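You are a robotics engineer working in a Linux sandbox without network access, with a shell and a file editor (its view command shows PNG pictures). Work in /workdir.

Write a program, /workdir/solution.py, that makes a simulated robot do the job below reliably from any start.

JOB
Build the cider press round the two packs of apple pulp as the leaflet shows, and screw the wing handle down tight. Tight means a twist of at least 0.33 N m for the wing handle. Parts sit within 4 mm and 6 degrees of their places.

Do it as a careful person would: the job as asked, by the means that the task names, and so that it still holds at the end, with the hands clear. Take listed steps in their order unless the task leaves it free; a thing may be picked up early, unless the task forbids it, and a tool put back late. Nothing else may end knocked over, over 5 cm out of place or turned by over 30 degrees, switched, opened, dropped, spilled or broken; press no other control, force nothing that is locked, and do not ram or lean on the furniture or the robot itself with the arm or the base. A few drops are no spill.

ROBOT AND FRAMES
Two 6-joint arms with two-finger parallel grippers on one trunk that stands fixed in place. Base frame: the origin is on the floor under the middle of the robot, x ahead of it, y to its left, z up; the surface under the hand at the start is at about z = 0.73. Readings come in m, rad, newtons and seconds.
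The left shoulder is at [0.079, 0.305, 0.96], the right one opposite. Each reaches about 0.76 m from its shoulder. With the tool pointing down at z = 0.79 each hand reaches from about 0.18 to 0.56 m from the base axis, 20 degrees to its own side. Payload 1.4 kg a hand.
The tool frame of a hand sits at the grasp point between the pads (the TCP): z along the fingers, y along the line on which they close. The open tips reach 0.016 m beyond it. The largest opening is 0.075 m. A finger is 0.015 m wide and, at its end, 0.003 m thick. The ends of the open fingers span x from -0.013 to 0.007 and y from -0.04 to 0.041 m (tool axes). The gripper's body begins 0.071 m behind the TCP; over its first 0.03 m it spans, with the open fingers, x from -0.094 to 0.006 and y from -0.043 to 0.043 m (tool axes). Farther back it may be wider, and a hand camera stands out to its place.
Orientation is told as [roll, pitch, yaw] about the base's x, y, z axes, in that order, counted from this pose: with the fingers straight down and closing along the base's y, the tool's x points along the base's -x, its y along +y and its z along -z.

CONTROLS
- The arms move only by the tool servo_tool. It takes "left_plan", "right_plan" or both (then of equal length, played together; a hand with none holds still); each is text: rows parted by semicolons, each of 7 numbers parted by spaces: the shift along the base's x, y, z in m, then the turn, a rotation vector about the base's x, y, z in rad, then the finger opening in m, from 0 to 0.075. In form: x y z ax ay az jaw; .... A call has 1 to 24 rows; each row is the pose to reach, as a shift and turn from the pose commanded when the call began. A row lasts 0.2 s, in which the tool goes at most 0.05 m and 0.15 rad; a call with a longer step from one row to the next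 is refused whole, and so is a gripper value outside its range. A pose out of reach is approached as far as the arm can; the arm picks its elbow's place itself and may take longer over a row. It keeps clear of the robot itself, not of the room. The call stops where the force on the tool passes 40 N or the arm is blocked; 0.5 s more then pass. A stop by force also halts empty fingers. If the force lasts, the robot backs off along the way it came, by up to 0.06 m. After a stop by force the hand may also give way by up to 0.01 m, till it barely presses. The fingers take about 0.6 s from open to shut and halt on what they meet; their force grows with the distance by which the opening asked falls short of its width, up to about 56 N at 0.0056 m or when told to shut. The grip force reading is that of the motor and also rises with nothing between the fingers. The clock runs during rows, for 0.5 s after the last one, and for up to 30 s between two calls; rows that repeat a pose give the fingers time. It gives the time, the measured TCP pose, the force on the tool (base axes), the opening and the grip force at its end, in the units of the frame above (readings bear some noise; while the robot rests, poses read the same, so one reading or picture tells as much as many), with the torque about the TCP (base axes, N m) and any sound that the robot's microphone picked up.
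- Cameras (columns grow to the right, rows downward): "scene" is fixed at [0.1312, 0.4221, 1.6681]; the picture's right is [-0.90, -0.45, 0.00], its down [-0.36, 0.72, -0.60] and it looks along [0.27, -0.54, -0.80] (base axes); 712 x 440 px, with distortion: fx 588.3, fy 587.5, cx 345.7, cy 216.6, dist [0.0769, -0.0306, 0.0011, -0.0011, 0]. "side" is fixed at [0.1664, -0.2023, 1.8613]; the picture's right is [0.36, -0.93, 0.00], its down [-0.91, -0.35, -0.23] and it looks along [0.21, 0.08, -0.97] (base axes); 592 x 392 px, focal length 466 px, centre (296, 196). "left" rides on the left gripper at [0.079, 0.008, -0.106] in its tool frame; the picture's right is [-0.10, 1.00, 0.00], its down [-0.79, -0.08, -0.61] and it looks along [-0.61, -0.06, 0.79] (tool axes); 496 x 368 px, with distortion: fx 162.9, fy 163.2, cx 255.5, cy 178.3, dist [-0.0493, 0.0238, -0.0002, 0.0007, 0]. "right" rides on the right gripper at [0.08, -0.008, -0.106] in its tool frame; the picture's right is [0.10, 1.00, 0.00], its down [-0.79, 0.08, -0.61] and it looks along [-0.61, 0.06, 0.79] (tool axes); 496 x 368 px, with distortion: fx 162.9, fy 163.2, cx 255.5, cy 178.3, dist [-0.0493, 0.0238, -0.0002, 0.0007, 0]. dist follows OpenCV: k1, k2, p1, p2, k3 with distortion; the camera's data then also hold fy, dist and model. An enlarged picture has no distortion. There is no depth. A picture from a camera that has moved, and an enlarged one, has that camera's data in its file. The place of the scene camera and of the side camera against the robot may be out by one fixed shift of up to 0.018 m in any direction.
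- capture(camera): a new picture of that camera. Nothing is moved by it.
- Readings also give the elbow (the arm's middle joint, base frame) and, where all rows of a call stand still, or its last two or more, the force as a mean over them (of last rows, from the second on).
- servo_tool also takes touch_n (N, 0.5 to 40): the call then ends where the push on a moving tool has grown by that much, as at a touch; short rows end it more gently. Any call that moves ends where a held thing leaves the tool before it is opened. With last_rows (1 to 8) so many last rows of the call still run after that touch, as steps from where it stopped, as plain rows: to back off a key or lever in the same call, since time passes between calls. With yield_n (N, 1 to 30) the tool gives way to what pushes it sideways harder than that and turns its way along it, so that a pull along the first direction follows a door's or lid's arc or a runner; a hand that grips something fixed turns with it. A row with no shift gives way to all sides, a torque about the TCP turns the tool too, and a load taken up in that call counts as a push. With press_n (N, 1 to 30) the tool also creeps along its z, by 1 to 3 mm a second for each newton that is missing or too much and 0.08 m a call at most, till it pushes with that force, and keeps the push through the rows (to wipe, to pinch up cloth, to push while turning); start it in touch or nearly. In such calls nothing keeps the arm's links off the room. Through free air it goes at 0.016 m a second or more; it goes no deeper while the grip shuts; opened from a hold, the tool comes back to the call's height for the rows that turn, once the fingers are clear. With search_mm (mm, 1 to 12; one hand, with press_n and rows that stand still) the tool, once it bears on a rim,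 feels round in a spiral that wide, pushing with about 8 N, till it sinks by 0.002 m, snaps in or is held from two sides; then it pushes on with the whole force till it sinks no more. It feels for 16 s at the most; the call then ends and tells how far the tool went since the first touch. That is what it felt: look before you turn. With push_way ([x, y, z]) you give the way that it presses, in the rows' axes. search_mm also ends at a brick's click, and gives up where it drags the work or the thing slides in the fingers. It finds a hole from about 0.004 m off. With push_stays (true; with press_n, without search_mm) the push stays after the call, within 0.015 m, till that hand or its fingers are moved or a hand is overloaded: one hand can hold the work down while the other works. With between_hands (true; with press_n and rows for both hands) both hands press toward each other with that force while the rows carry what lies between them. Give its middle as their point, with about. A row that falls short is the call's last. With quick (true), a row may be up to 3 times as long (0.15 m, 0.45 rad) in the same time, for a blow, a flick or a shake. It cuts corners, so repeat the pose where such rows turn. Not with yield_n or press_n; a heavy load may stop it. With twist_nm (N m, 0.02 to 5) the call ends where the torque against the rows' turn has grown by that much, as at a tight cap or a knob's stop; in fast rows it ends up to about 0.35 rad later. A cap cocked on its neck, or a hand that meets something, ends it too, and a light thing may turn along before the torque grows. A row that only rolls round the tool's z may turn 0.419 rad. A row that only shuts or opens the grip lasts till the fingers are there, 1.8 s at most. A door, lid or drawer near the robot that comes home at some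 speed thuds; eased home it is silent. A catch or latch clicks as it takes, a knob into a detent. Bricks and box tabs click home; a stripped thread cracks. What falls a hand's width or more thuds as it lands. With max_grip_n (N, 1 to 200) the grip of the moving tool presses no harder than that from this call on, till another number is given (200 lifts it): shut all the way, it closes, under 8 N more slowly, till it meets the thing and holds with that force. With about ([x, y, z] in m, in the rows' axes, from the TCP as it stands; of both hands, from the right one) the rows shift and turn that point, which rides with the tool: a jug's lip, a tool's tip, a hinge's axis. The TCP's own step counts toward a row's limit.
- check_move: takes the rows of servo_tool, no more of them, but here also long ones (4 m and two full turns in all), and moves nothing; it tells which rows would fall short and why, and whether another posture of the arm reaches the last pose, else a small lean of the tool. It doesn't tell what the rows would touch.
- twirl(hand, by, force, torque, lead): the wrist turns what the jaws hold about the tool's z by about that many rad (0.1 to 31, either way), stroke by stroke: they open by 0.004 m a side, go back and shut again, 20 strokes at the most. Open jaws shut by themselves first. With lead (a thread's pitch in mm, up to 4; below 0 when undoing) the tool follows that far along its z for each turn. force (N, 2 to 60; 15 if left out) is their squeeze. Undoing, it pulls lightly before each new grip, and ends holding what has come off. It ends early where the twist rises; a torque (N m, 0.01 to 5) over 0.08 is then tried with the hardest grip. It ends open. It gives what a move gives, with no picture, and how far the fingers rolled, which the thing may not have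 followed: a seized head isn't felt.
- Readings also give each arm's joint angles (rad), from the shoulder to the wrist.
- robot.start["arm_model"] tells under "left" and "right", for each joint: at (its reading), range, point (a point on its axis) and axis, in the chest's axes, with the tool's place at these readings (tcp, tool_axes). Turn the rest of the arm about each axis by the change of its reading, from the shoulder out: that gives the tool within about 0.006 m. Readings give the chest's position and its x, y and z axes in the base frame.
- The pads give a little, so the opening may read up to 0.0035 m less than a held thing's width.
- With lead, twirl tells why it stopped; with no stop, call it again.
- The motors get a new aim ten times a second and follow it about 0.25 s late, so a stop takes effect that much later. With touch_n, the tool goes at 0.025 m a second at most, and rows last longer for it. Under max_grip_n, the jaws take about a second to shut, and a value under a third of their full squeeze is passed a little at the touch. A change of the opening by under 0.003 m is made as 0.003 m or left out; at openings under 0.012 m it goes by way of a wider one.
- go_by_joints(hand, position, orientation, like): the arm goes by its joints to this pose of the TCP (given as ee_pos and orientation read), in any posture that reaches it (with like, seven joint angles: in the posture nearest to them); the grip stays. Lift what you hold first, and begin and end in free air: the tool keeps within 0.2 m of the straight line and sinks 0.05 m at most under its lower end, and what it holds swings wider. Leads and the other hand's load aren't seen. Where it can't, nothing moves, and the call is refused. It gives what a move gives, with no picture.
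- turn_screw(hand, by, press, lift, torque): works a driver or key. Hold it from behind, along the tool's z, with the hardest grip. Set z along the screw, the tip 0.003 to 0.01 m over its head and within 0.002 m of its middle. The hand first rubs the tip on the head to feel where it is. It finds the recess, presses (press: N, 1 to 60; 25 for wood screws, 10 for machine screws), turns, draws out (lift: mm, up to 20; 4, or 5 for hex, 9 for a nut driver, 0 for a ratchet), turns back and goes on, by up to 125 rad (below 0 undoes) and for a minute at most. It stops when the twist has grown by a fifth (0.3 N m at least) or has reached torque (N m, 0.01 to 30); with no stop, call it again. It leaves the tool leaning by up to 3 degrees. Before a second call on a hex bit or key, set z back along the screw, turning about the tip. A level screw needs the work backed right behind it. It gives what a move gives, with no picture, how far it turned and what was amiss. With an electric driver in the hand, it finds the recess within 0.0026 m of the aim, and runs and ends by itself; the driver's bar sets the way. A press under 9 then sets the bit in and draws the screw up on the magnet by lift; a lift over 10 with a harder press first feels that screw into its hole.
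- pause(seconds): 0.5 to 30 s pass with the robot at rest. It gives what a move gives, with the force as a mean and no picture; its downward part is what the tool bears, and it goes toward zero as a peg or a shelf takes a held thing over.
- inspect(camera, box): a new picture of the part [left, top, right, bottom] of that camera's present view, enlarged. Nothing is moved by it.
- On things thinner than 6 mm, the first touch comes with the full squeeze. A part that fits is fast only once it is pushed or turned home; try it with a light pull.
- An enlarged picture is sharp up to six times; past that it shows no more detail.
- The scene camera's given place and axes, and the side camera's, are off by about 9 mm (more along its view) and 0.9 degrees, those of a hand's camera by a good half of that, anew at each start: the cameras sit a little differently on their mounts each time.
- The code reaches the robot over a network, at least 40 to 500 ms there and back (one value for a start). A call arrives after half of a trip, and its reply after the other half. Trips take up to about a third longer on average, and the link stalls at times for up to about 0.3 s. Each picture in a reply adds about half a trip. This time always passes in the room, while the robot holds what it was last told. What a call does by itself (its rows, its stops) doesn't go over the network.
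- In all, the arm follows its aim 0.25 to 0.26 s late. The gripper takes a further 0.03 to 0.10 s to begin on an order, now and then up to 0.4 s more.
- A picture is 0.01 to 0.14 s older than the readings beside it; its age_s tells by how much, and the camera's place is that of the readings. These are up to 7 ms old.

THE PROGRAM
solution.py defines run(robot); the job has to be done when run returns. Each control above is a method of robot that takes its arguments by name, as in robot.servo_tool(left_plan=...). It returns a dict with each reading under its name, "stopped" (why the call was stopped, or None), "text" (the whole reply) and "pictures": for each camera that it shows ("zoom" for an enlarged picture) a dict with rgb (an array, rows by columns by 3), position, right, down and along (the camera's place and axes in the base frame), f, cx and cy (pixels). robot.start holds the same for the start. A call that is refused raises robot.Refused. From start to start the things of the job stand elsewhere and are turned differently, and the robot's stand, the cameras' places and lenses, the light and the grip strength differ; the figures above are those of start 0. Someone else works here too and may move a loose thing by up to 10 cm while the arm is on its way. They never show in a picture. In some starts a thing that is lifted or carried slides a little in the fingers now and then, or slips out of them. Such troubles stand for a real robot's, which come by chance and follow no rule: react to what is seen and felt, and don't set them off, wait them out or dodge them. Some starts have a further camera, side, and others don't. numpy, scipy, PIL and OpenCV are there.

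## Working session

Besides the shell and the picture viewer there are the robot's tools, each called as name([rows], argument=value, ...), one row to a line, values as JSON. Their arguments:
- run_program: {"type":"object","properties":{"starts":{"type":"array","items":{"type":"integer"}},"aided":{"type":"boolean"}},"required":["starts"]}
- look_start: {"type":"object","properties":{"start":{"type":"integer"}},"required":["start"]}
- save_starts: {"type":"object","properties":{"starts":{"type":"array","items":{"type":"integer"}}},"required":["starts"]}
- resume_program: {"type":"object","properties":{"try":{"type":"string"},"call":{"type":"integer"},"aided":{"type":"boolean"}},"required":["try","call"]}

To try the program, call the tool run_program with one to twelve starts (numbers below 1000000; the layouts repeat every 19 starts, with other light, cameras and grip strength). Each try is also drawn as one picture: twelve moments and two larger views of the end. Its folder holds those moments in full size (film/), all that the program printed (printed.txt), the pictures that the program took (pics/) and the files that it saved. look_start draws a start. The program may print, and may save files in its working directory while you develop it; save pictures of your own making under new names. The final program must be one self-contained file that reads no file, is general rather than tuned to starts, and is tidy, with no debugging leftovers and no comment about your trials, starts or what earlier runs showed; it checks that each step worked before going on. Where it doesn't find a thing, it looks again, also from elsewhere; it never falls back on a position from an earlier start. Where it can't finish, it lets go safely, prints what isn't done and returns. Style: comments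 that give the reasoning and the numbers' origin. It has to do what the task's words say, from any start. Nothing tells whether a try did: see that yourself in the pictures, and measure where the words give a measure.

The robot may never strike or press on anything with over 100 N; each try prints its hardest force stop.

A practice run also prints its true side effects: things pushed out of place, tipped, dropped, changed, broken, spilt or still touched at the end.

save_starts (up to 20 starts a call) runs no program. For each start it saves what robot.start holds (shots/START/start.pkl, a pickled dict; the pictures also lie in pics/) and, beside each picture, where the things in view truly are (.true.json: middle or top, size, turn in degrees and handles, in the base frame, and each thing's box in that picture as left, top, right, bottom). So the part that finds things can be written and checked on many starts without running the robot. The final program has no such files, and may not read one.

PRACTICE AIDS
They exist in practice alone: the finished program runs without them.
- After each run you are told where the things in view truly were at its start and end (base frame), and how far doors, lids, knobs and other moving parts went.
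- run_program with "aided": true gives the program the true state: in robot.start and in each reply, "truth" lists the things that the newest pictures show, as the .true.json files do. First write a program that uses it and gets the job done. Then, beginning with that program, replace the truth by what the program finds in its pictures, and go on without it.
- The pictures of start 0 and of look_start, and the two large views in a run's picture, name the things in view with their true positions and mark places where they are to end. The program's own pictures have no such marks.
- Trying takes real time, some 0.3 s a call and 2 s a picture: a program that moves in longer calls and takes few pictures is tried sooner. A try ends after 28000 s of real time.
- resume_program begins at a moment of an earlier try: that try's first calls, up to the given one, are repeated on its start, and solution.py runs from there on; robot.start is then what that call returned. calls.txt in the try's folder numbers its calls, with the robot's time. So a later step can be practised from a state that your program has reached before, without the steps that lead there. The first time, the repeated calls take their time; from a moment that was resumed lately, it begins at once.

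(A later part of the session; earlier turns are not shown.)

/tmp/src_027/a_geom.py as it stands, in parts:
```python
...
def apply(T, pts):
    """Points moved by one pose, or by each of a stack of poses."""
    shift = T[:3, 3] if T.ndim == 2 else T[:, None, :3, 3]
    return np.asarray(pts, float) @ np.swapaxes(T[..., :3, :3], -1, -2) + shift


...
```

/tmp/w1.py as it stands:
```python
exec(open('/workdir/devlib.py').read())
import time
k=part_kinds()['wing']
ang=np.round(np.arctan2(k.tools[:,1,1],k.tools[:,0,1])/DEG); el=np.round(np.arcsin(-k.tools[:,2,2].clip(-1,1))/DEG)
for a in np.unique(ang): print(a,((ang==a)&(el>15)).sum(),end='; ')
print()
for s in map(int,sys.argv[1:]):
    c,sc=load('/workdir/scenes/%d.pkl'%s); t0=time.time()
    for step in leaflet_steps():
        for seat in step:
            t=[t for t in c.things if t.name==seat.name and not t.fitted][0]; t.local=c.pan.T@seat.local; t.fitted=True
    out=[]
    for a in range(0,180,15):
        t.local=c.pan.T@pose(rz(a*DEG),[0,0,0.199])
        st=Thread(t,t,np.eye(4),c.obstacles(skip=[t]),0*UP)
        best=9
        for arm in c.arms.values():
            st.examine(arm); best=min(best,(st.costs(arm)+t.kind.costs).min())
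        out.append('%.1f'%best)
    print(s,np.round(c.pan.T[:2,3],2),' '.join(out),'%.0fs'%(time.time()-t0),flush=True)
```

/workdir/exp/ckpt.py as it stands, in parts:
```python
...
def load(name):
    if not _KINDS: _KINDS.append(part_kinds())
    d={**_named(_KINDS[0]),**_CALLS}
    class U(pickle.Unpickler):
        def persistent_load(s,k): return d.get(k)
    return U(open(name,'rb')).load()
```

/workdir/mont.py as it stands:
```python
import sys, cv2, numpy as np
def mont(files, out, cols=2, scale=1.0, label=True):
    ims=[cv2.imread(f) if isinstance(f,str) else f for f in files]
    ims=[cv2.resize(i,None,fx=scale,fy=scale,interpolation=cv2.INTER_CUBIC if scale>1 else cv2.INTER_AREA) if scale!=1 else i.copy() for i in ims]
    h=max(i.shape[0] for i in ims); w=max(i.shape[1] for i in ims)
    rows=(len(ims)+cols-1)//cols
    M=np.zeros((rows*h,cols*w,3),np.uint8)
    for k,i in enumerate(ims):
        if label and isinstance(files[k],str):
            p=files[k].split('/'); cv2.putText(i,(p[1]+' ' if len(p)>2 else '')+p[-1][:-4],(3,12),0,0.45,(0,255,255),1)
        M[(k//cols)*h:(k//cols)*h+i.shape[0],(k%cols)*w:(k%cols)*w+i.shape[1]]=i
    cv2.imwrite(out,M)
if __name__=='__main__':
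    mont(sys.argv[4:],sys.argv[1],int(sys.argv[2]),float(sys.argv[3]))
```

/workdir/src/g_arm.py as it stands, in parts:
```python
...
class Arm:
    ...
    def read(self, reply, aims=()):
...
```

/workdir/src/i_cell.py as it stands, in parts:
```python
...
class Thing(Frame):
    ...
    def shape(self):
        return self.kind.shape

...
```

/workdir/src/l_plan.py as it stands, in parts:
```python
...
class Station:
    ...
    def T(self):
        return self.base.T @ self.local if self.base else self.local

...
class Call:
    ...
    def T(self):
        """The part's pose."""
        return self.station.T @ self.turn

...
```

```bash
cd /workdir && cat exp/dev.py exp/wbase.py exp/w1.py exp/t2.py exp/t3.py mk.sh lg; ls runs | tail -30
```

```text
import pickle, os, time, sys, traceback, io
np.set_printoptions(precision=4,suppress=True,linewidth=200)
_LOG=open('log.txt','w')
def log(*a):
    print('%3d'%REC.n,*a,file=_LOG,flush=True)
def mm(v): return np.round(np.asarray(v)*1000,1)
def dg(v): return np.round(np.asarray(v)/DEG,2)
class Rec:
    def __init__(s,robot):
        s.r=robot; s.start=robot.start; s.Refused=robot.Refused; s.n=0; s.f=open('rec.pkl','wb'); s.dump('start',{},robot.start); s.last=robot.start; s.truth=robot.start.get('truth')
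    def dump(s,name,k,r):
        r=dict(r); r['pictures']={c:{**p,'rgb':cv2.imencode('.png',p['rgb'])[1]} for c,p in r.get('pictures',{}).items()}
        pickle.dump((name,k,r),s.f); s.f.flush()
    def __getattr__(s,name):
        def f(**k):
            r=getattr(s.r,name)(**k); s.n+=1; s.dump(name,k,r); s.truth=r.get('truth',s.truth)
            extra=[l for l in r['text'].split('\n') if l and not l.startswith(('left_','right_','time_s','chest','picture','left joints allow','right joints allow'))]
            if name not in('capture','inspect','check_move'):
                s.last=r
                if r['stopped'] or extra: log('   >>',name,r['stopped'],extra)
            return r
        return f
# ---- checkpoints: the whole object graph, with code objects and shapes by name
exec(open('/workdir/exp/ckpt.py').read())
# ---- overlays
_OV={}
def _flush():
    os.makedirs('ov',exist_ok=True)
    for n,im in list(_OV.items()):
        cv2.imwrite('ov/%04d.jpg'%n,im,[1,85])
    _OV.clear()
_shoot=Cell.shoot
def shoot(self,camera,pts=None):
    _flush(); s=_shoot(self,camera,pts)
    if s: s.n=REC.n; _canvas(s)
    return s
def _canvas(s):
    if s.n not in _OV:
        im=cv2.imread('ov/%04d.jpg'%s.n) if os.path.exists('ov/%04d.jpg'%s.n) else None
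        if im is None:
            im=cv2.resize(s.view.rgb[:,:,::-1],None,fx=744/s.view.width,fy=744/s.view.width,interpolation=cv2.INTER_CUBIC); cv2.putText(im,'%d %s'%(s.n,s.name),(3,18),0,0.6,(0,255,255),2)
        _OV[s.n]=im
    return _OV[s.n]
Cell.shoot=shoot
_fit=Fit.__init__
def _fit_init(self,view,outline,X0,*a):
    _fit(self,view,outline,X0,*a); self.X0=X0; self.px=outline.place(self.pose)[0]
Fit.__init__=_fit_init
_track=Cell.track
def track(self,shot,thing,*a,**k):
    fit=_track(self,shot,thing,*a,**k)
    if fit:
        t=twist_of(inv(fit.X0)@fit.pose); log('  see',shot.n,shot.name,thing.name,'q%.2f n%.0f s%.0f'%(fit.quality,fit.stretches,fit.surprise),mm(t[:3]),dg(t[3:]),'' if fit.good else 'BAD')
        im=_canvas(shot)
        for p in (fit.px+.5)*744/shot.view.width-.5: cv2.circle(im,(int(p[0]*16),int(p[1]*16)),10,(0,255,0) if fit.good else (255,0,255),-1,cv2.LINE_AA,4)
    return fit
Cell.track=track
NAMES={'oak stave':'stave','pack of apple pulp':'pack','half round plate':'plate','basket hoop':'hoop','bridge block':'block','thrust collar':'collar'}
def true_things(s):
    import json,glob
    d={}
    for f in glob.glob(f'/workdir/shots/{s%19}/pics/*.true.json'):
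        for t in json.load(open(f))['things']: d[(t['name'],tuple(t['centre']))]=t
    return list(d.values())
def run(robot):
    global REC
    REC=Rec(robot); s=int(os.getcwd().split('start')[-1].split('_')[0])
    try: main(REC,s)
    except Exception:
        log(traceback.format_exc()); print(traceback.format_exc()[-600:])
    _flush()
def desc(c):
    T=c.T@c.grip; return '%s e%d o%d d%d c%.1f'%(np.round(T[:2,3],2),math.asin(min(1,-T[2,2]))/DEG,(c.opening-c.width)*1000,c.drop*1000,c.cost)
def state(call,tag):
    th=call.station.thing; arm=call.arm; R=call.T[:3,:3]; foot=th.shape.middle*[1,1,0]
    log(tag,'off',mm((apply(th.T,foot)-apply(call.T,foot))@R),dg(gap(call.T,th.T)[1]@R),'F',arm.force,'aim-read',mm(gap(arm.reading,arm.aim)[0]),'gap',mm(arm.opening),'t',REC.last['time_s'])
def wrap_method(cls,name,before=None,after=None):
    f=getattr(cls,name)
    def g(self,*a,**k):
        if before: before(self,*a,**k)
        r=f(self,*a,**k)
        if after: after(r,self,*a,**k)
        return r
    setattr(cls,name,g)
_plan=plan
def plan(cell,things,seat):
    t=time.process_time(); a,b=_plan(cell,things,seat)
    log('PLAN',seat.name,int(yaw_of(seat.local)/DEG),'%s w%d z%d: %s > %s %s'%(a.arm.hand,a.width*1000,1000*apply(a.grip,[0,0,.006])[2],desc(a),desc(b),'SEAT' if b.station.seat else 'REST'),'%.0fs'%(time.process_time()-t)); return a,b
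def _taken(r,w,call):
    arm=call.arm; log('taken gap',mm(arm.opening),'width',mm(call.width),'F',arm.force,'aim-read',mm(gap(arm.reading,arm.aim)[0]),'grip',REC.last[arm.hand+'_grasp_force'])
wrap_method(Worker,'take',after=_taken)
def _inhand(r,w,call,*a):
    d,t=gap(np.eye(4),call.arm.held.local@call.grip); log('in hand',mm(d),dg(t),'' if r is call else 'REVISED '+desc(r)); state(r,'  ')
wrap_method(Worker,'in_hand',after=_inhand)
wrap_method(Worker,'lower',before=lambda w,call,h: state(call,'lower from'),after=lambda r,w,call,h: state(call,'lower to %.0f %s'%(h*1000,r)))
def _seated(r,w,th,seat):
    P=w.cell.pan.T@seat.local; P=min([P@T for T in th.kind.turns],key=lambda T:norm(gap(T,th.T)[1])); log('SEATED' if r else 'NOT SEATED',th.name,mm((th.middle-apply(P,th.shape.middle))@P[:3,:3]),dg(gap(P,th.T)[1]@P[:3,:3]),'t',REC.last['time_s'])
wrap_method(Worker,'seated',after=_seated)
_ex=Scout.examine
def examine(self,*a):
    t=Cell.track; Cell.track=_track
    try: return _ex(self,*a)
    finally: Cell.track=t
Scout.examine=examine
def resume():
    import glob
    run,n=open('/workdir/resume.txt').read().split(); REC.n=int(n)
    return load(glob.glob('/workdir/runs/%s*/ck%s.pkl'%(run,n))[0])
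def begin(robot):
    if robot.start['time_s']>0: return resume()
    c=Cell(robot); sc=Scout(c); sc.set_out(); return Worker(c,sc),leaflet_steps()
def checkpoint(w,steps): save('ck%d.pkl'%REC.n,(w,steps),w.cell); log('CHECKPOINT')

_rec=Worker.recover
def recover(self,arm,thing):
    log('TROUBLE',sys.exc_info()[1],'held',bool(arm.held),'gap',mm(arm.opening),'at',np.round(thing.middle,3),'t',REC.last['time_s']); was=thing.T
    r=_rec(self,arm,thing); log('TROUBLE over:','same' if r is thing else 'found anew','moved',mm(r.middle-apply(was,r.shape.middle)),'up',np.round(r.T[2,:3],2)); return r
Worker.recover=recover
def _note(h,arm,*a):
    if len(a)==5: turned_,lag,force,tip,wanted=a; log('crank %.0f lag %.0f force %.1f dr %.1f dz %.1f'%(turned_/DEG,lag/DEG,force,1000*(norm(tip[:2])-norm(wanted[:2])),1000*(tip[2]-wanted[2])),'F',np.round(arm.force@rz(math.atan2(tip[1],tip[0])),1))
    else: log('twist %.1f asked %.2f felt %.2f'%(a[0]/DEG,a[1],a[2]),'F',arm.force,'M',arm.torque,'gap',mm(arm.opening))
Handle.note=_note
def _located(r,h):
    L=inv(h.cell.pan.T)@h.wing.T; log('WING at',mm(L[:3,3]),'yaw %.0f tilt %.1f gap %.1f'%(yaw_of(h.wing.T)/DEG,tilt_of(L)/DEG,1000*h.gap()),'pan',mm(h.cell.pan.T[:2,3]),dg(yaw_of(h.cell.pan.T)))
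wrap_method(Handle,'locate',after=_located)
wrap_method(Handle,'choose_round',after=lambda r,h,z: log('WING round',r[0].hand,dg(r[1:3])))
wrap_method(Handle,'crank',after=lambda r,h,*a: log('WING cranked, stopped',r,'expect yaw %.0f'%(yaw_of(h.wing.T)/DEG)))
wrap_method(Handle,'tighten',after=lambda r,h: log('WING tight',r))
wrap_method(Worker,'start_thread',after=lambda r,w,call: log('WING started',mm((inv(w.cell.pan.T)@call.arm.held.T)[:3,3]),'stroke',dg(gap(call.arm.held.T,call.T)[1][2])))
def main(robot,s):
    w,steps=begin(robot)
    try:
        while steps:
            if steps[0][0].name=='stave' and len(steps[0])==8: steps[0]=stave_order(w.cell,steps[0])
            checkpoint(w,steps)
            w.fill(steps[0][0])
            steps[0].pop(0)
            if not steps[0]: steps.pop(0)
        checkpoint(w,steps)
        h=Handle(w,[t for t in w.cell.things if t.name=='wing'][0])
        _t=h.tighten
        def tighten(): checkpoint(w,steps); return _t()
        h.tighten=tighten
        h.screw_down(); print('done',REC.n)
    except Trouble as e:
        log('TROUBLE, giving up',traceback.format_exc()[-700:]); print('gave up:',e,REC.n); checkpoint(w,steps)
    stand_clear(w)
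def wing_yaw(h):
    c,w=h.cell,h.wing
    w.loosen(spread6([.2,.2,.2],[.2,.2,4])); c.pan.loosen(spread6([0.5,0.5,0.3],[0.2,0.2,0.3]))
    f=c.measure(w,c.pan,np.zeros(3),0.0003,2)
    return 'wing yaw %.1f z %.1f q %s pan %s %.2f tilt %.2f'%(yaw_of(w.T)/DEG,1000*w.local[2,3],[round(x.quality,2) for x in f],mm(c.pan.T[:3,3]),yaw_of(c.pan.T)/DEG,tilt_of(c.pan.T)/DEG)
def deflection(arm):
    return (ik(arm.hand,arm.aim)[0]-ik(arm.hand,arm.reading)[0])/arm.GIVE
def shove(h,forces,radius=0.04):
    cell,wing,axis=h.cell,h.wing,h.cell.pan.T[:3,3]
    h.RADII=np.array([radius,radius-0.004])
    level=wing.T[2,3]+WING_H-0.005
    arm,way,tilt,postures=h.choose_round(level)
    h.worker.make_room(arm,postures,apply(wing.T,wing.shape.corners)); h.worker.set_fingers(arm,0)
    blade=yaw_of(wing.T)+90*DEG
    if math.cos(blade-90*DEG-way)<0: blade+=math.pi
    angle=blade+20*DEG
    log('push dir vs way',dg(wrap(blade-90*DEG-way)))
    entry,touch=h.round_of(way,tilt,[angle+25*DEG,angle],level)
    travel(cell,arm,shifted(entry,0.03*UP)); arm.settle(entry,0.002); arm.line(touch,0.008); arm.trim=np.zeros(6)
    side=np.zeros(3)
    for force in forces:
        T=h.round_of(way,tilt,[angle],level)[0]
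        push=rz(angle-20*DEG)@(np.array([0,-force,-0.25*force])+side)
        arm.move([arm.aim_for(T,push,h.TIP)],0.012)
        tip,wanted=apply(arm.T,h.TIP)-axis,apply(T,h.TIP)-axis
        angle+=wrap(math.atan2(tip[1],tip[0])-angle)
        dr,dz=norm(tip[:2])-norm(wanted[:2]),tip[2]-wanted[2]
        side-=120*np.array([dr,0,dz])
        tau=deflection(arm); J=np.array([arm.torques(arm.q,e,h.TIP) for e in np.eye(3)]).T; W=1/np.array([.4,.4,.4,.06,.06,.06])
        F=np.linalg.lstsq(J*W[:,None],tau*W,rcond=None)[0]
        log('shove %.0f angle %.1f r %.1f dr %.1f dz %.1f'%(force,angle/DEG,1000*norm(tip[:2]),dr*1000,dz*1000),'Fread',np.round(arm.force@rz(angle-20*DEG),1),'Fdefl',np.round(F@rz(angle-20*DEG),1),'res',np.round(tau-J@F,2))
        if force in (8,12,14,16): log('shove',wing_yaw(h))
        if abs(dr)>0.01 or dz>0.008: break
    arm.move([arm.aim_for(arm.T)],0.012)
    arm.line(h.round_of(way,tilt,[angle+15*DEG],apply(arm.T,h.TIP)[2])[0],0.008); arm.line(shifted(arm.T,0.04*UP))
    log('shove end',wing_yaw(h))
def twist(h,asks):
    cell,wing,axis=h.cell,h.wing,h.cell.pan.T[:3,3]
    station,calls=Thread(wing,wing,np.eye(4),cell.obstacles(skip=[wing]),np.zeros(3)),[]
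    for arm in cell.arms.values():
        station.examine(arm); costs=np.where(wing.kind.widths>0.02,station.costs(arm)+wing.kind.costs,np.inf)
        calls+=[(costs.min(),Call(station,arm,costs.argmin()))] if np.isfinite(costs.min()) else []
    call=min(calls,key=lambda one:one[0])[1]; arm=call.arm; log('twist',desc(call))
    h.worker.make_room(arm,call.postures(),apply(wing.T,wing.shape.corners)); h.worker.grasp(call)
    start,angle=arm.T,0.0
    for k,asked in enumerate(asks):
        tools=screwed(start,axis,[angle,angle+0.01]); q=arm.solve(tools)[0]; dq=(q[1]-q[0])/0.01
        arm.move([arm.aim_for(tools[0],twist=-asked*UP)],0.01)
        angle=-gap(start,arm.T)[1][2]
        log('twist %.1f asked %.2f felt %.2f defl %.2f Keff %.0f'%(angle/DEG,asked,(arm.torque+np.cross(arm.T[:3,3]-axis,arm.force))[2],deflection(arm)@dq,(dq**2/arm.GIVE).sum()),np.round(dq,2) if k==0 else '','F',arm.force,'gap',mm(arm.opening))
        if k%3==2: log('twist',wing_yaw(h))
    arm.move([arm.aim_for(arm.T)],0.01); arm.fingers(call.opening); arm.retrim(); arm.line(shifted(arm.T,0.04*UP),0.01)
    log('twist end',wing_yaw(h))
def main(robot,s):
    w,steps=resume()
    h=Handle(w,[t for t in w.cell.things if t.name=='wing'][0])
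    log('shove start',wing_yaw(h))
    shove(h,[2,4,5,6,7,8,9,10,11,12,13,14,15,16])
    twist(h,[1.2]*18+[1.5]*3+[1.8]*3)
    shove(h,[2,4,6,8,10,12,14,16])
def main(robot,s):
    w,steps=begin(robot); c=w.cell
    if robot.start['time_s']==0: checkpoint(w,steps)
    pack=[t for t in c.things if t.name=='pack' and t.T[2,0]>0.9][0]; arm=c.arms['left']
    def shut(force):
        r=robot.servo_tool(left_plan='0 0 0 0 0 0 0;0 0 0 0 0 0 0',max_grip_n=force); arm.read(r); arm.jaw=0
    w.set_fingers(arm,0.075)
    for tilt,force,z in ((0,15,47),(8,200,47),(-8,200,47),(16,200,47),(-16,200,47),(23,200,47),(-23,200,47),(0,200,80),(16,15,47),(-16,15,47)):
        opts=[]
        for sy in (1,-1):
            out=rz(tilt*DEG)@[1,0,0]; y=sy*np.cross(UP,out); rel=pose(np.c_[np.cross(y,-out),y,-out],0.0463*out+[0,0,z/1000]); opts.append((arm.solve(pack.T@rel)[1],rel))
        rel=max(opts,key=lambda o:o[0])[1]; T=pack.T@rel; a=T[:3,2]
        try:
            travel(c,arm,shifted(T,-0.03*a))
            pack.loosen(spread6([.3,3,3],[3,.3,.3])); w.shows(pack,arm,pack.shape.middle,0.002,wider=True); T=pack.T@rel
            arm.settle(shifted(T,-0.008*a),0.001)
            arm.move([arm.aim_for(T,8*a)],0.005); s='pinch tilt %d force %d z %d: down %s %.1f'%(tilt,force,z,mm((arm.T[:3,3]-T[:3,3])@T[:3,:3]),arm.force@a)
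            shut(force); s+=' shut %s %.1f gap %.1f grip %.0f'%(mm((arm.T[:3,3]-T[:3,3])@T[:3,:3]),arm.force@a,1000*arm.opening,REC.last['left_grasp_force'])
            log(s); T=arm.T
            arm.move([arm.aim_for(shifted(T,0.02*UP),2.7*UP)],0.005); log('pinch up',mm(arm.T[:3,3]-T[:3,3]),mm(arm.opening))
            r=robot.pause(seconds=3); arm.read(r); log('pinch hold',mm(arm.opening),arm.force)
            arm.move([arm.aim_for(shifted(T,0.001*UP))],0.005); log('pinch back',mm(arm.opening))
        except Trouble as e: log('pinch',str(e)[:80])
        if arm.opening<0.06: arm.line(shifted(arm.T,-0.03*a))
        arm.fingers(0.075); arm.line(shifted(arm.T,-0.03*a))
#!/bin/bash
# mk.sh exp/eX.py : development build ; mk.sh final : the real thing
cd /workdir
if [ "$1" = final ]; then cat src/*.py > solution.py; else cat src/*.py exp/dev.py exp/wbase.py "$@" > solution.py; fi
python3 -m py_compile solution.py
#!/bin/bash
# lg RUN [pattern]: condensed log
f=$(ls -d /workdir/runs/$1* | head -1)/log.txt
grep -E "${2:-PLAN|SEATED|BAD|REVISED|False|>>|Trouble|Lost|Error|TROUBLE|WING}" $f | cut -c1-${W:-165}
019_start9
020_start10
020_start11
020_start12
020_start13
020_start14
020_start15
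020_start16
020_start17
020_start18
021_start6
022_start1
023_start1
024_start1
024_start9
025_start9
026_start9
027_start20
027_start21
027_start24
027_start25
027_start27
027_start28
027_start29
027_start30
027_start31
027_start32
028_start20
029_start4
030_start4
```

```bash
cd /workdir && cat src/c_shape.py | sed -n 1,207p
```

```text
# -------------------------------------------------------------------- shapes
class Convex:
    """The points with normals @ x <= offsets, and within `radius` of an upright axis if given."""

    def __init__(self, normals, offsets, radius=None, centre=(0, 0)):
        self.normals, self.offsets = np.array(normals, float), np.array(offsets, float)
        self.radius, self.centre = radius, np.array(centre, float)

    def span(self, origin, rays):
        """Where the rays origin + t * rays go in and come out."""
        along = rays @ self.normals.T
        along = np.where(np.abs(along) < 1e-12, 1e-12, along)
        t = (self.offsets - self.normals @ origin) / along
        enter, leave = np.where(along < 0, t, -1e9).max(1), np.where(along > 0, t, 1e9).min(1)
        if self.radius:
            o, d = origin[:2] - self.centre, rays[:, :2]
            a, b = (d * d).sum(1) + 1e-15, d @ o
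            root = np.sqrt(np.maximum(b * b - a * (o @ o - self.radius ** 2), 0))
            enter, leave = np.maximum(enter, (-b - root) / a), np.minimum(leave, (-b + root) / a)
        return enter, leave

    def distance(self, pts):
        """Signed distance of points, a lower bound near the corners."""
        d = (pts @ self.normals.T - self.offsets).max(-1)
        if self.radius:
            d = np.maximum(d, np.linalg.norm(pts[..., :2] - self.centre, axis=-1) - self.radius)
        return d


def slab(z0, z1, radius=None, centre=(0, 0)):
    return Convex([-UP, UP], [-z0, z1], radius, centre)


def oblong(x0, x1, y0, y1, yaw=0.0):
    return np.array([[x0, y0], [x1, y0], [x1, y1], [x0, y1]]) @ rz(yaw)[:2, :2].T


def bow(radius, flat, z, facets):
    """Corners of the part of a circle beyond x = flat."""
    a = np.linspace(-1, 1, facets + 1) * math.acos(flat / radius)
    return np.c_[radius * np.cos(a), radius * np.sin(a), np.full(len(a), z)]


class Shape:
    """A part as solids (each less an optional hollow) and as samples of its edges.

    An edge sample is a row of: point, tangent, the normals of its two faces,
    the radius to which the edge is rounded, the number of its stretch, and how it
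    shows: 0 always, 1 only as a contour, 2 never.
    """

    def __init__(self, step=0.002):
        self.step = step
        self.solids, self.barrels, self.edges = [], [], np.zeros((0, 15))

    def add_edge(self, pts, tangent, n1, n2, bevel, soft=0):
        rows = np.zeros((len(pts), 15))
        rows[:, 0:3], rows[:, 3:6], rows[:, 6:9], rows[:, 9:12] = pts, tangent, n1, n2
        # Samples share a number, and so their errors, in stretches of about 20 mm.
        stretch = np.arange(len(pts)) * max(1, round(len(pts) * self.step / 0.02)) // len(pts)
        rows[:, 12], rows[:, 13], rows[:, 14] = bevel, len(self.edges) + stretch, soft
        self.edges = np.vstack([self.edges, rows])

    def line(self, a, b, n1, n2, bevel=0.0, soft=0):
        a, b = np.array(a, float), np.array(b, float)
        n = max(1, int(norm(b - a) / self.step + 0.137))
        self.add_edge(a + np.outer((np.arange(n) + 0.5) / n, b - a), unit(b - a), n1, n2, bevel, soft)

    def arc(self, radius, z, face, side=1, bevel=0.0, centre=(0, 0)):
        n = max(16, int(2 * math.pi * radius / self.step + 0.137))
        a = 2 * math.pi * (np.arange(n) + 0.5) / n
        out = np.c_[np.cos(a), np.sin(a), np.zeros(n)]
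        self.add_edge(radius * out + [*centre, z], np.cross(UP, out), side * out, face * UP, bevel)

    def walls(self, outline, z0, z1, bevel=0.0, side=1, edges="tbv"):
        """Top, bottom and vertical edges of an upright prism; returns the prism."""
        pts = np.c_[outline, np.zeros(len(outline))]
        normals = [unit(np.cross(b - a, UP)) for a, b in zip(pts, np.roll(pts, -1, 0))]
        for k, (a, b) in enumerate(zip(pts, np.roll(pts, -1, 0))):
            n, before = side * normals[k], side * normals[k - 1]
            if "t" in edges:
                self.line(a + z1 * UP, b + z1 * UP, n, UP, bevel)
            if "b" in edges:
                self.line(a + z0 * UP, b + z0 * UP, n, -UP, bevel)
            if "v" in edges:
                self.line(a + z0 * UP, a + z1 * UP, n, before, bevel)
        return Convex(normals + [-UP, UP], [n @ a for n, a in zip(normals, pts)] + [-z0, z1])

    def prism(self, outline, z0, z1, bevel=0.0, edges="tbv", hollow=None):
        self.solids.append((self.walls(outline, z0, z1, bevel, 1, edges), hollow))

    def bore(self, radius, z0, z1, bevel=0.0, edges="tb"):
        for key, z, face in (("t", z1, 1), ("b", z0, -1)):
            if key in edges:
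                self.arc(radius, z, face, -1, bevel)
        return slab(z0 - 1e-4, z1 + 1e-4, radius)

    def cylinder(self, radius, z0, z1, bevel=0.0, edges="tbv", hollow=None, centre=(0, 0)):
        for key, z, face in (("t", z1, 1), ("b", z0, -1)):
            if key in edges:
                self.arc(radius, z, face, 1, bevel, centre)
        if "v" in edges:
            self.barrels.append((radius, z0 + bevel, z1 - bevel, centre))
        self.solids.append((slab(z0, z1, radius, centre), hollow))

    def loft(self, rings, bevel=0.0, crease=0.8):
        """A convex body through rings of corners (anticlockwise about the way they are stacked).

        Edges whose faces meet at less than `crease` rad count only as contours.
        """
        rings = np.array(rings, float)
        after = np.roll(rings, -1, 1)
        sides = np.cross(after[1:] - rings[:-1], rings[1:] - after[:-1])
        sides /= np.linalg.norm(sides, axis=2, keepdims=True)
        ends = [sign * unit(np.cross(rings[k], after[k]).sum(0)) for sign, k in ((-1, 0), (1, -1))]
        for i, j in np.ndindex(rings.shape[:2]):
            below = sides[i - 1, j] if i else ends[0]
            above = sides[i, j] if i < len(sides) else ends[1]
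            edges = [(after[i, j], below, above)]
            if i < len(sides):
                edges.append((rings[i + 1, j], sides[i, j], sides[i, j - 1]))
            for end, n1, n2 in edges:
                self.line(rings[i, j], end, n1, n2, bevel, n1 @ n2 > math.cos(crease))
        normals = np.vstack([sides.reshape(-1, 3), ends])
        self.solids.append((Convex(normals, (rings.reshape(-1, 3) @ normals.T).max(0)), None))

    def done(self):
        """Work out the bounding box and the points by which contact is tested."""
        pts = [self.edges[:, :3]]
        for radius, z0, z1, centre in self.barrels:
            n = max(6, int(2 * math.pi * radius / 0.012))
            a, z = np.meshgrid(2 * math.pi * np.arange(n) / n, np.arange(z0, z1, 0.005))
            pts.append(np.c_[radius * np.cos(a.ravel()) + centre[0], radius * np.sin(a.ravel()) + centre[1], z.ravel()])
        pts = np.vstack(pts)
        self.low, self.high = pts.min(0), pts.max(0)
        self.middle, self.radius = (self.low + self.high) / 2, norm(self.high - self.low) / 2
        self.corners = np.array([np.where(k, self.high, self.low) for k in np.ndindex(2, 2, 2)])
        self.points = pts[np.unique(np.round(pts / max(0.004, self.step)), axis=0, return_index=True)[1]]
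        return self

    def outline(self, eye):
        """The edge samples that face the eye: points, tangents, edge numbers, the points before rounding."""
        e = self.edges
        ray = e[:, :3] - eye
        front1, front2 = (ray * e[:, 6:9]).sum(1) < 0, (ray * e[:, 9:12]).sum(1) < 0
        contour = front1 != front2
        # A rounded edge shows its contour, or its highlight, a little inside the sharp corner.
        middle = e[:, 6:9] + e[:, 9:12]
        out = np.where(contour[:, None], np.cross(ray, e[:, 3:6]), middle)
        out *= (np.where((out * middle).sum(1) < 0, -1, 1) / (np.linalg.norm(out, axis=1) + 1e-12))[:, None]
        inset = middle / np.maximum(1 + (e[:, 6:9] * e[:, 9:12]).sum(1), 0.3)[:, None]
        seen = (contour & (e[:, 14] < 2)) | (front1 & (e[:, 14] == 0))
        parts = [np.c_[e[:, :3] + e[:, 12:13] * (out - inset), e[:, 3:6], e[:, 13], e[:, :3]][seen]]
        for k, (radius, z0, z1, centre) in enumerate(self.barrels):
            to_eye = eye[:2] - centre
            n = max(1, int((z1 - z0) / self.step + 0.137))
            for side in (-1, 1):
                a = math.atan2(to_eye[1], to_eye[0]) + side * math.acos(min(1, radius / (norm(to_eye) + 1e-9)))
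                x, y = centre[0] + radius * math.cos(a), centre[1] + radius * math.sin(a)
                rows = np.tile([x, y, 0, 0, 0, 1, -100.0 * (2 * k + 1 + (side > 0)), x, y, 0], (n, 1))
                rows[:, 2] = rows[:, 9] = z0 + (z1 - z0) * (np.arange(n) + 0.5) / n
                parts.append(rows)
        rows = np.vstack(parts)
        return rows[:, :3], rows[:, 3:6], rows[:, 6], rows[:, 7:]

    def depth(self, origin, rays, graze=0.0):
        """First t at which each of the unit rays is inside the part for longer than `graze`."""
        first = np.full(len(rays), 1e9)
        to_middle = self.middle - origin
        near = np.nonzero(to_middle @ to_middle - (rays @ to_middle) ** 2 < self.radius ** 2)[0]
        for solid, hollow in self.solids if len(near) else ():
            enter, leave = solid.span(origin, rays[near])
            enter = np.maximum(enter, 0)
            if hollow is not None:
                h0, h1 = hollow.span(origin, rays[near])
                enter = np.where((h0 <= enter + graze) & (h1 > enter), h1, enter)
            first[near] = np.where(leave - enter > graze, np.minimum(first[near], enter), first[near])
        return first

    def distance(self, pts):
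        d = np.full(pts.shape[:-1], 1e9)
        for solid, hollow in self.solids:
            ds = solid.distance(pts)
            d = np.minimum(d, ds if hollow is None else np.maximum(ds, -hollow.distance(pts)))
        return d


def clearance(a, poses_a, b, poses_b, cap):
    """The gap between two shapes, up to `cap`, for each pair of poses [n, 4, 4] or [4, 4]."""
    a_in_b = (inv(poses_b) @ poses_a).reshape(-1, 4, 4)
    gaps = np.full(len(a_in_b), cap)
    sides = ((a, b, a_in_b), (b, a, inv(a_in_b)))
    near = np.ones(len(gaps), bool)
    for one, other, T in sides:
        box = apply(T, one.corners)
        near &= ((box.min(1) < other.high + cap) & (box.max(1) > other.low - cap)).all(1)
    near = np.nonzero(near)[0]
    for chunk in np.array_split(near, len(near) // 200 + 1) if len(near) else ():
        for one, other, T in sides:
            pts = apply(T[chunk], one.points)
            k, j = np.nonzero(((pts > other.low - cap) & (pts < other.high + cap)).all(2))
            np.minimum.at(gaps, chunk[k], other.distance(pts[k, j]))
    return gaps
```

```bash
cd /workdir && grep -v "  see" runs/030_start4/log.txt | cut -c1-220 | head -60; echo; grep -v "  see" runs/029_start4/log.txt | cut -c1-220 | tail -20; cat devlib.py | head -60; cat /tmp/p2.py
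```

```text
 64 pinch tilt 0 force 15 z 47: down [-1.6 -0.1  0.3] -7.2 shut [-2.1 -0.5 -3.6] -9.6 gap 66.8 grip 4
 65    >> servo_tool stopped in row 6 (left hand): the held thing left the tool; the commanded pose is now the measured one ['stopped in row 6 (left hand): the held thing left the tool; the commanded pose is now the meas
 65 pinch the left arm was stopped: stopped in row 6 (left hand): the held thing left the 
 75    >> servo_tool stopped in row 1 (left hand): the force on the tool passed its limit at 41 N (the readings are from after the stop); the commanded pose is now the measured one ['stops so far: 1, the hardest at 41 N'
 75 pinch tilt 8 force 200 z 47: down [-0.6 -0.7  0.2] -6.3 shut [ -3.7   3.9 -17.7] -4.1 gap 0.0 grip 39
 76    >> servo_tool None ['stops so far: 1, the hardest at 41 N']
 76 pinch up [ 3.3  0.4 39.9] 0.0
 77    >> pause None ['stops so far: 1, the hardest at 41 N']
 77 pinch hold 0.0 [ 0.3  0.2 -0.3]
 78    >> servo_tool None ['stops so far: 1, the hardest at 41 N']
 78 pinch back 0.0
 79    >> servo_tool None ['stops so far: 1, the hardest at 41 N']
 80    >> servo_tool None ['stops so far: 1, the hardest at 41 N']
 81    >> servo_tool None ['stops so far: 1, the hardest at 41 N']
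 82    >> servo_tool None ['stops so far: 1, the hardest at 41 N']
 84    >> servo_tool None ['stops so far: 1, the hardest at 41 N']
 85    >> servo_tool None ['stops so far: 1, the hardest at 41 N']
 86    >> servo_tool None ['stops so far: 1, the hardest at 41 N']
 87    >> servo_tool None ['stops so far: 1, the hardest at 41 N']
 87 pinch something holds the left hand back
 88    >> servo_tool None ['stops so far: 1, the hardest at 41 N']
 89    >> servo_tool None ['stops so far: 1, the hardest at 41 N']
 90    >> servo_tool None ['stops so far: 1, the hardest at 41 N']
 92    >> servo_tool None ['stops so far: 1, the hardest at 41 N']
 93    >> servo_tool None ['stops so far: 1, the hardest at 41 N']
 94    >> servo_tool None ['stops so far: 1, the hardest at 41 N']
 95    >> servo_tool None ['stops so far: 1, the hardest at 41 N']
 95 pinch something holds the left hand back
 96    >> servo_tool None ['stops so far: 1, the hardest at 41 N']
 97    >> servo_tool None ['stops so far: 1, the hardest at 41 N']
 98    >> servo_tool None ['stops so far: 1, the hardest at 41 N']
100    >> servo_tool None ['stops so far: 1, the hardest at 41 N']
101    >> servo_tool None ['stops so far: 1, the hardest at 41 N']
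102    >> servo_tool None ['stops so far: 1, the hardest at 41 N']
103    >> servo_tool None ['stops so far: 1, the hardest at 41 N']
103 pinch something holds the left hand back
104    >> servo_tool None ['stops so far: 1, the hardest at 41 N']
105    >> servo_tool None ['stops so far: 1, the hardest at 41 N']
106    >> servo_tool None ['stops so far: 1, the hardest at 41 N']
108    >> servo_tool None ['stops so far: 1, the hardest at 41 N']
109    >> servo_tool None ['stops so far: 1, the hardest at 41 N']
110    >> servo_tool None ['stops so far: 1, the hardest at 41 N']
111    >> servo_tool None ['stops so far: 1, the hardest at 41 N']
111 pinch something holds the left hand back
112    >> servo_tool None ['stops so far: 1, the hardest at 41 N']
113    >> servo_tool None ['stops so far: 1, the hardest at 41 N']
114    >> servo_tool None ['stops so far: 1, the hardest at 41 N']
116    >> servo_tool None ['stops so far: 1, the hardest at 41 N']
117    >> servo_tool None ['stops so far: 1, the hardest at 41 N']
118    >> servo_tool None ['stops so far: 1, the hardest at 41 N']
119    >> servo_tool None ['stops so far: 1, the hardest at 41 N']
119 pinch something holds the left hand back
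120    >> servo_tool None ['stops so far: 1, the hardest at 41 N']
121    >> servo_tool None ['stops so far: 1, the hardest at 41 N']
122    >> servo_tool None ['stops so far: 1, the hardest at 41 N']
124    >> servo_tool None ['stops so far: 1, the hardest at 41 N']
125    >> servo_tool None ['stops so far: 1, the hardest at 41 N']
126    >> servo_tool None ['stops so far: 1, the hardest at 41 N']
127    >> servo_tool None ['stops so far: 1, the hardest at 41 N']
127 pinch something holds the left hand back

 57 CHECKPOINT
 69 pinch down [ 1.4 -1.5 -0.9] [-0.9  0.9  2.4] 75.0
 71 pinch shut [ 1.3 -0.6  2.8] [-0.6 -1.4  6.4] 65.9 50.6
 72 pinch up 0 [ 1.3 -0.5  3.1] [ 0.6 -1.2  1.8] 65.9 50.5
 73    >> servo_tool stopped in row 5 (left hand): the held thing left the tool; the commanded pose is now the measured one ['stopped in row 5 (left hand): the held thing left the tool; the commanded pose is now the meas
 73 pinch the left arm was stopped: stopped in row 5 (left hand): the held thing left the tool; the commanded pose is now the measured one
 87 pinch down [ 0.9 -1.  -0.8] [-1.2  0.1 12.5] 75.0
 89 pinch shut [ 0.8 -0.9  4.9] [-0.3 -0.4 17.3] 61.9 50.6
 90 pinch up 0 [ 1.3 -0.2  7.1] [ 2.  -0.4  5.9] 58.8 47.0
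 91    >> servo_tool stopped in row 5 (left hand): the held thing left the tool; the commanded pose is now the measured one ['stopped in row 5 (left hand): the held thing left the tool; the commanded pose is now the meas
 91 pinch the left arm was stopped: stopped in row 5 (left hand): the held thing left the tool; the commanded pose is now the measured one
import pickle,glob,json,sys,os
for _f in sorted(glob.glob('/workdir/src/*.py')): exec(compile(open(_f).read(),_f,'exec'))
exec(open('/workdir/exp/ckpt.py').read())
from mont import mont
np.set_printoptions(precision=4,suppress=True,linewidth=170)
def loadpics(run):
    log,pics=pickle.load(open(glob.glob(f'/workdir/runs/{run}*/log.pkl')[0],'rb'))
    for p in pics: p['rgb']=cv2.imdecode(p['png'],1)
    return log,pics
def samples(v,shape,T,occ=(),idx=None):
    """T: part in camera frame"""
    eye=inv(T)[:3,3]; P,Dn,ids,sharp=shape.outline(eye)
    Pc=apply(T,P); px=v.project(Pc); t=v.project(Pc+1e-4*Dn@T[:3,:3].T)-px; L=np.linalg.norm(t,axis=1)
    n=(t/(L[:,None]+1e-12))[:,::-1]*[-1,1]
    if idx is None:
        Ps=apply(T,sharp); dist=np.linalg.norm(Ps,axis=1)
        ok=v.inside(px)&(Pc[:,2]>0.02)&(L>0.25e-4*v.focal[0]/Pc[:,2])
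        for sh,To in [(shape,T)]+list(occ):
            Ti=inv(To); ok&=sh.depth(Ti[:3,3],(Ps/dist[:,None])@Ti[:3,:3].T,0.0006)>dist-0.0012
        idx=np.nonzero(ok)[0]
    return Pc[idx],px[idx],n[idx],idx
def jac(v,Pc,c):
    px=v.project(Pc); J=[]
    for k in range(6):
        e=np.eye(3)[k%3]*1e-6
        J.append((v.project(Pc+(e if k<3 else np.cross(e,Pc-c)))-px)/1e-6)
    return np.stack(J,-1)
def bump(T,d,c): return shifted(turned(T,d[3:],c),d[:3])
def match1(v,px,n,sig):
    off,s=v.edges_near(px,n,int(2.5*sig+2)); w=s*np.exp(-0.5*(off/sig)**2); k=w.argmax(1); r=np.arange(len(px))
    return off[r,k],w[r,k]
def refine(v,shape,T,sigs=(6,4,3,2,1.5,1.2,1.2),occ=(),prior=(0.02,0.2)):
    for sig in sigs:
        Pc,px,n,_=samples(v,shape,T,occ)
        if len(px)<10: return T,0
        c=Pc.mean(0); J=np.einsum('nij,ni->nj',jac(v,Pc,c),n); r,w=match1(v,px,n,sig)
        T=bump(T,np.linalg.solve(J.T@(J*w[:,None])/sig**2+np.diag(np.repeat(prior,3)**-2.),J.T@(w*r)/sig**2),c)
    return T,w.mean()
def draw(v,items,scale=1.0,label='',occ=(),gamma=1.0):
    im=cv2.resize((255*(v.rgb[:,:,::-1]/255.)**gamma).astype(np.uint8),None,fx=scale,fy=scale,interpolation=cv2.INTER_CUBIC)
    for k,(sh,T) in enumerate(items):
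        Pc,px,n,_=samples(v,sh,T,[x for j,x in enumerate(items) if j!=k]+list(occ))
        for p in (px+.5)*scale-.5: cv2.circle(im,(int(round(p[0]*16)),int(round(p[1]*16))),8,(0,255,0),-1,cv2.LINE_AA,4)
    cv2.putText(im,label,(3,15),0,0.6,(0,255,255),2); return im
def rectify(v,T,o,a,b,ext,res=0.0002,grid=0.01,gamma=0.7):
    """T part in camera; plane o+s*a+t*b; ext=(s0,s1,t0,t1); t upward in picture"""
    s=np.arange(ext[0],ext[1],res); t=np.arange(ext[3],ext[2],-res); S,Tt=np.meshgrid(s,t)
    P=np.array(o)+S[...,None]*np.array(a)+Tt[...,None]*np.array(b)
    im=cv2.remap(v.rgb[:,:,::-1].copy(),v.project(apply(T,P)).astype(np.float32),None,cv2.INTER_CUBIC)
    im=(255*(im/255.)**gamma).astype(np.uint8); ov=im.copy()
    for g in np.arange(np.ceil(ext[0]/grid),ext[1]/grid):
        x=int(round((g*grid-ext[0])/res)); cv2.line(ov,(x,0),(x,9999),(255,255,0),1); cv2.putText(im,'%d'%round(g*grid*1000),(x+1,10),0,0.35,(255,255,255))
    for g in np.arange(np.ceil(ext[2]/grid),ext[3]/grid):
        y=int(round((ext[3]-g*grid)/res)); cv2.line(ov,(0,y),(9999,y),(255,255,0),1); cv2.putText(im,'%d'%round(g*grid*1000),(1,y-1),0,0.35,(255,255,255))
    return cv2.addWeighted(im,0.7,ov,0.3,0)
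def truth(s):
    d={}
    for f in glob.glob(f'/workdir/shots/{s}/pics/*.true.json'):
        for t in json.load(open(f))['things']: d[(t['name'],tuple(t['centre']))]=t
    return list(d.values())
exec(open('/workdir/devlib.py').read())
import time
def desc(c):
    T=c.T@c.grip; return '%s e%d o%d d%d c%.1f'%(np.round(T[:2,3],2),math.asin(min(1,-T[2,2]))/DEG,(c.opening-c.width)*1000,c.drop*1000,c.cost)
only=os.environ.get('ONLY','').split()
for s in map(int,sys.argv[1:]):
    c,sc=load('/workdir/scenes/%d.pkl'%s); T0=time.time()
    print('=====',s,np.round(c.pan.T[:2,3],2))
    for step in leaflet_steps():
        if step[0].name=='stave' and (not only or 'stave' in only): step=stave_order(c,step)
        for seat in step:
            t0=time.time(); things=[t for t in c.things if t.name==seat.name and not t.fitted]; out=[]; t=things[0]
            for _ in range(4 if not only or seat.name in only else 0):
                try: a,b=plan(c,things,seat)
                except Trouble as e: out.append('NONE'); break
                t=a.station.thing
                out.append('%s w%d z%d: %s > %s'%(a.arm.hand[0],a.width*1000,1000*apply(a.grip,[0,0,.006])[2],desc(a),desc(b)))
                t.local=b.T
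                if b.station.seat: break
            if out: print(seat.name,int(yaw_of(seat.local)/DEG),'%.0fs'%(time.time()-t0),' || '.join(out),flush=True)
            t.local=c.pan.T@seat.local; t.fitted=True
    print('total %.0fs'%(time.time()-T0))
```

```bash
cd /workdir && cat > /tmp/top.py <<'EOF'
exec(open('/workdir/devlib.py').read())
def topview(c,name,extra=()):
    im=np.full((420,760,3),255,np.uint8)
    P=lambda p:(int(380-p[1]*520),int(440-p[0]*520))
    for t in c.things:
        pts=apply(t.T,t.shape.edges[:,:3]); col=(0,0,200) if t.T[2,2]<0.9 else (90,90,90)
        for p in pts: cv2.circle(im,P(p),0,col,-1)
    for y in (-.3,.3): cv2.circle(im,P([0.06,y]),6,(200,0,0),2)
    for p in extra: cv2.circle(im,P(p),2,(0,160,0),-1)
    cv2.putText(im,name,(5,20),0,0.7,(0,0,0),2); return im
if __name__=='__main__':
    ims=[]
    for s in sys.argv[1:]:
        c,sc=load('/workdir/scenes/%s.pkl'%s); ims.append(topview(c,s))
        for t in c.things:
            if t.T[2,2]<0.9: print(s,t.name,np.round(t.middle,3),'up',np.round(t.T[2,:3],2),'z',np.round(t.T[:3,2],2))
    while len(ims)%2: ims.append(ims[0]*0)
    cv2.imwrite('/tmp/top.png',np.vstack([np.hstack(ims[k:k+2]) for k in range(0,len(ims),2)]))
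EOF
python3 /tmp/top.py 0 4 7 18 15 17
```

```text
0 pack [ 0.307 -0.077  0.75 ] up [-1.   -0.01  0.  ] z [0.74 0.67 0.  ]
0 pack [0.312 0.135 0.751] up [-0.97  0.25  0.  ] z [-0.63 -0.78  0.  ]
4 pack [0.296 0.299 0.749] up [ 1. -0. -0.] z [ 0.89 -0.45 -0.  ]
7 pack [0.274 0.329 0.751] up [-0.99 -0.17 -0.  ] z [ 0.46  0.89 -0.  ]
18 pack [0.383 0.56  0.75 ] up [ 1.   -0.   -0.01] z [-0.05 -1.   -0.01]
15 wing [ 0.222 -0.098  0.745] up [ 0.98 -0.18 -0.02] z [-0.91 -0.41 -0.02]
17 wing [ 0.265 -0.292  0.744] up [ 0.98 -0.18 -0.03] z [-0.92 -0.4  -0.03]
```

View /tmp/top.png

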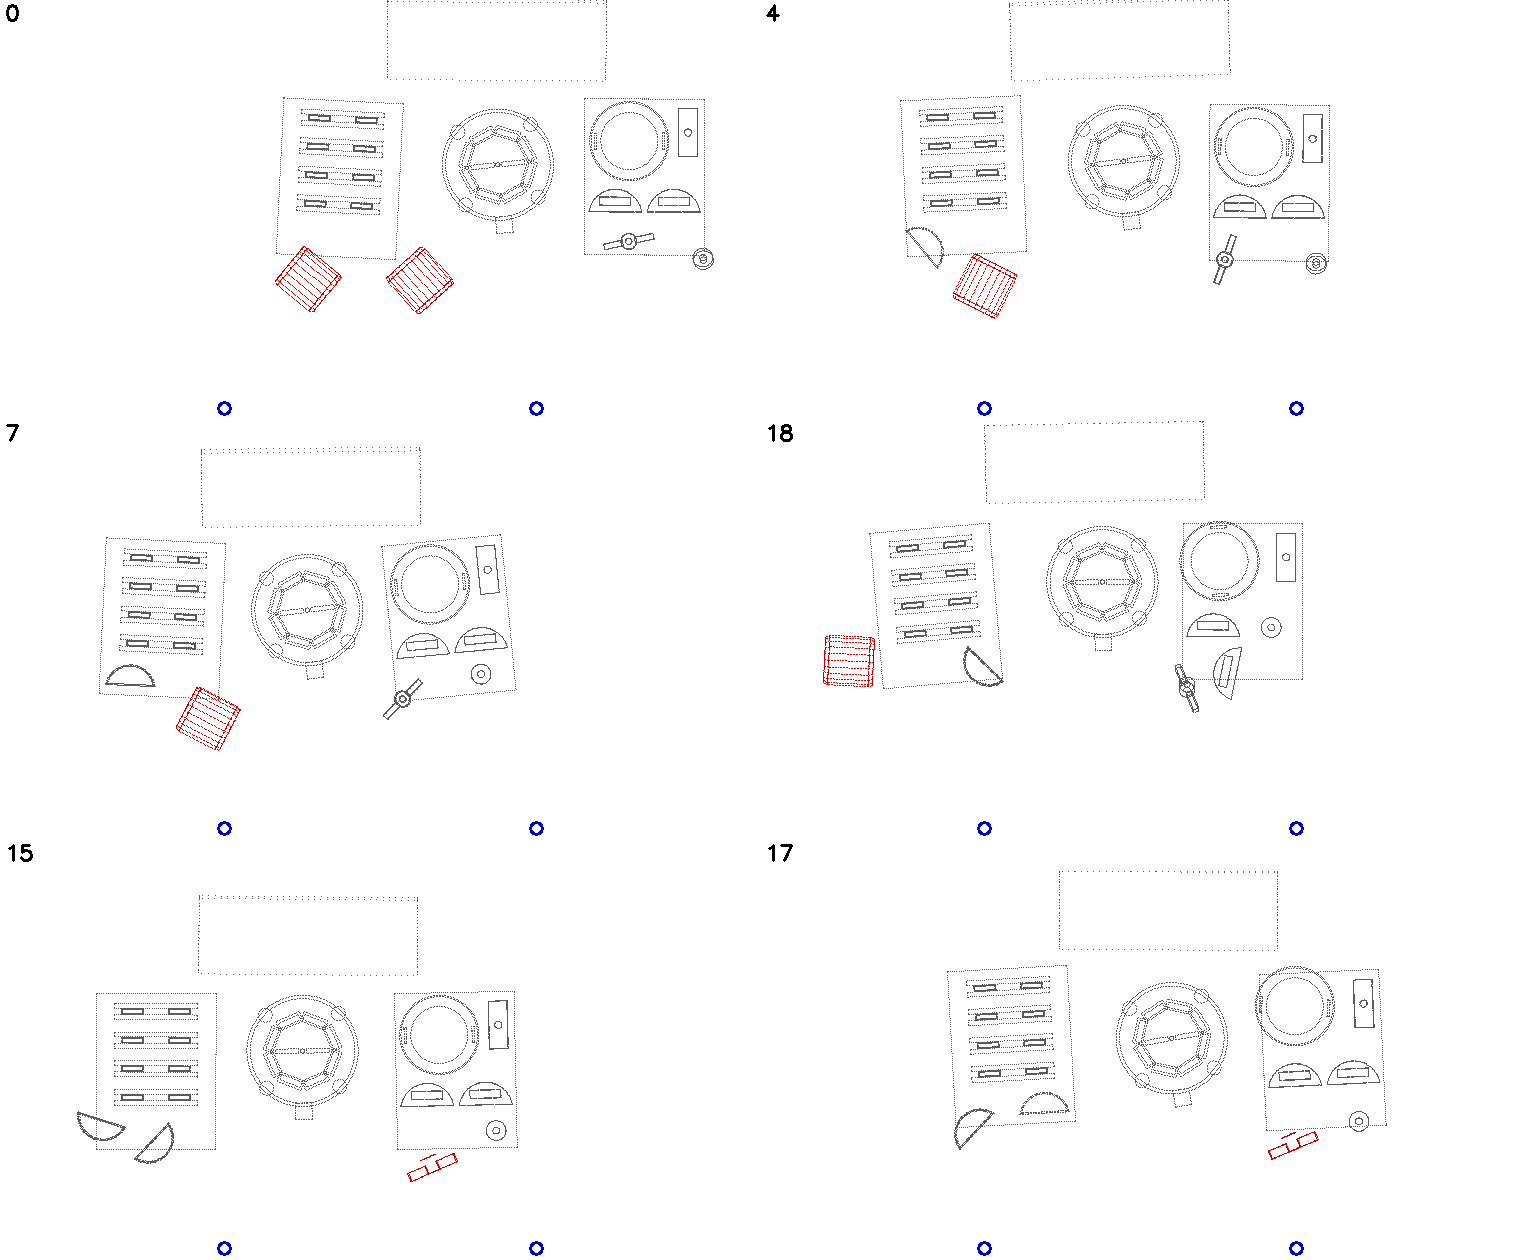

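```bash
cd /workdir && ls shots/4/pics shots/7/pics | head -20; python3 mont.py /tmp/m.png 2 1.0 shots/4/pics/*scene.png shots/7/pics/*scene.png shots/0/pics/*scene.png shots/18/pics/*scene.png
```

```text
shots/4/pics:
000_left.json
000_left.png
000_left.true.json
000_right.json
000_right.png
000_right.true.json
000_scene.json
000_scene.png
000_scene.true.json
000_side.json
000_side.png
000_side.true.json

shots/7/pics:
000_left.json
000_left.png
000_left.true.json
000_right.json
000_right.png
```

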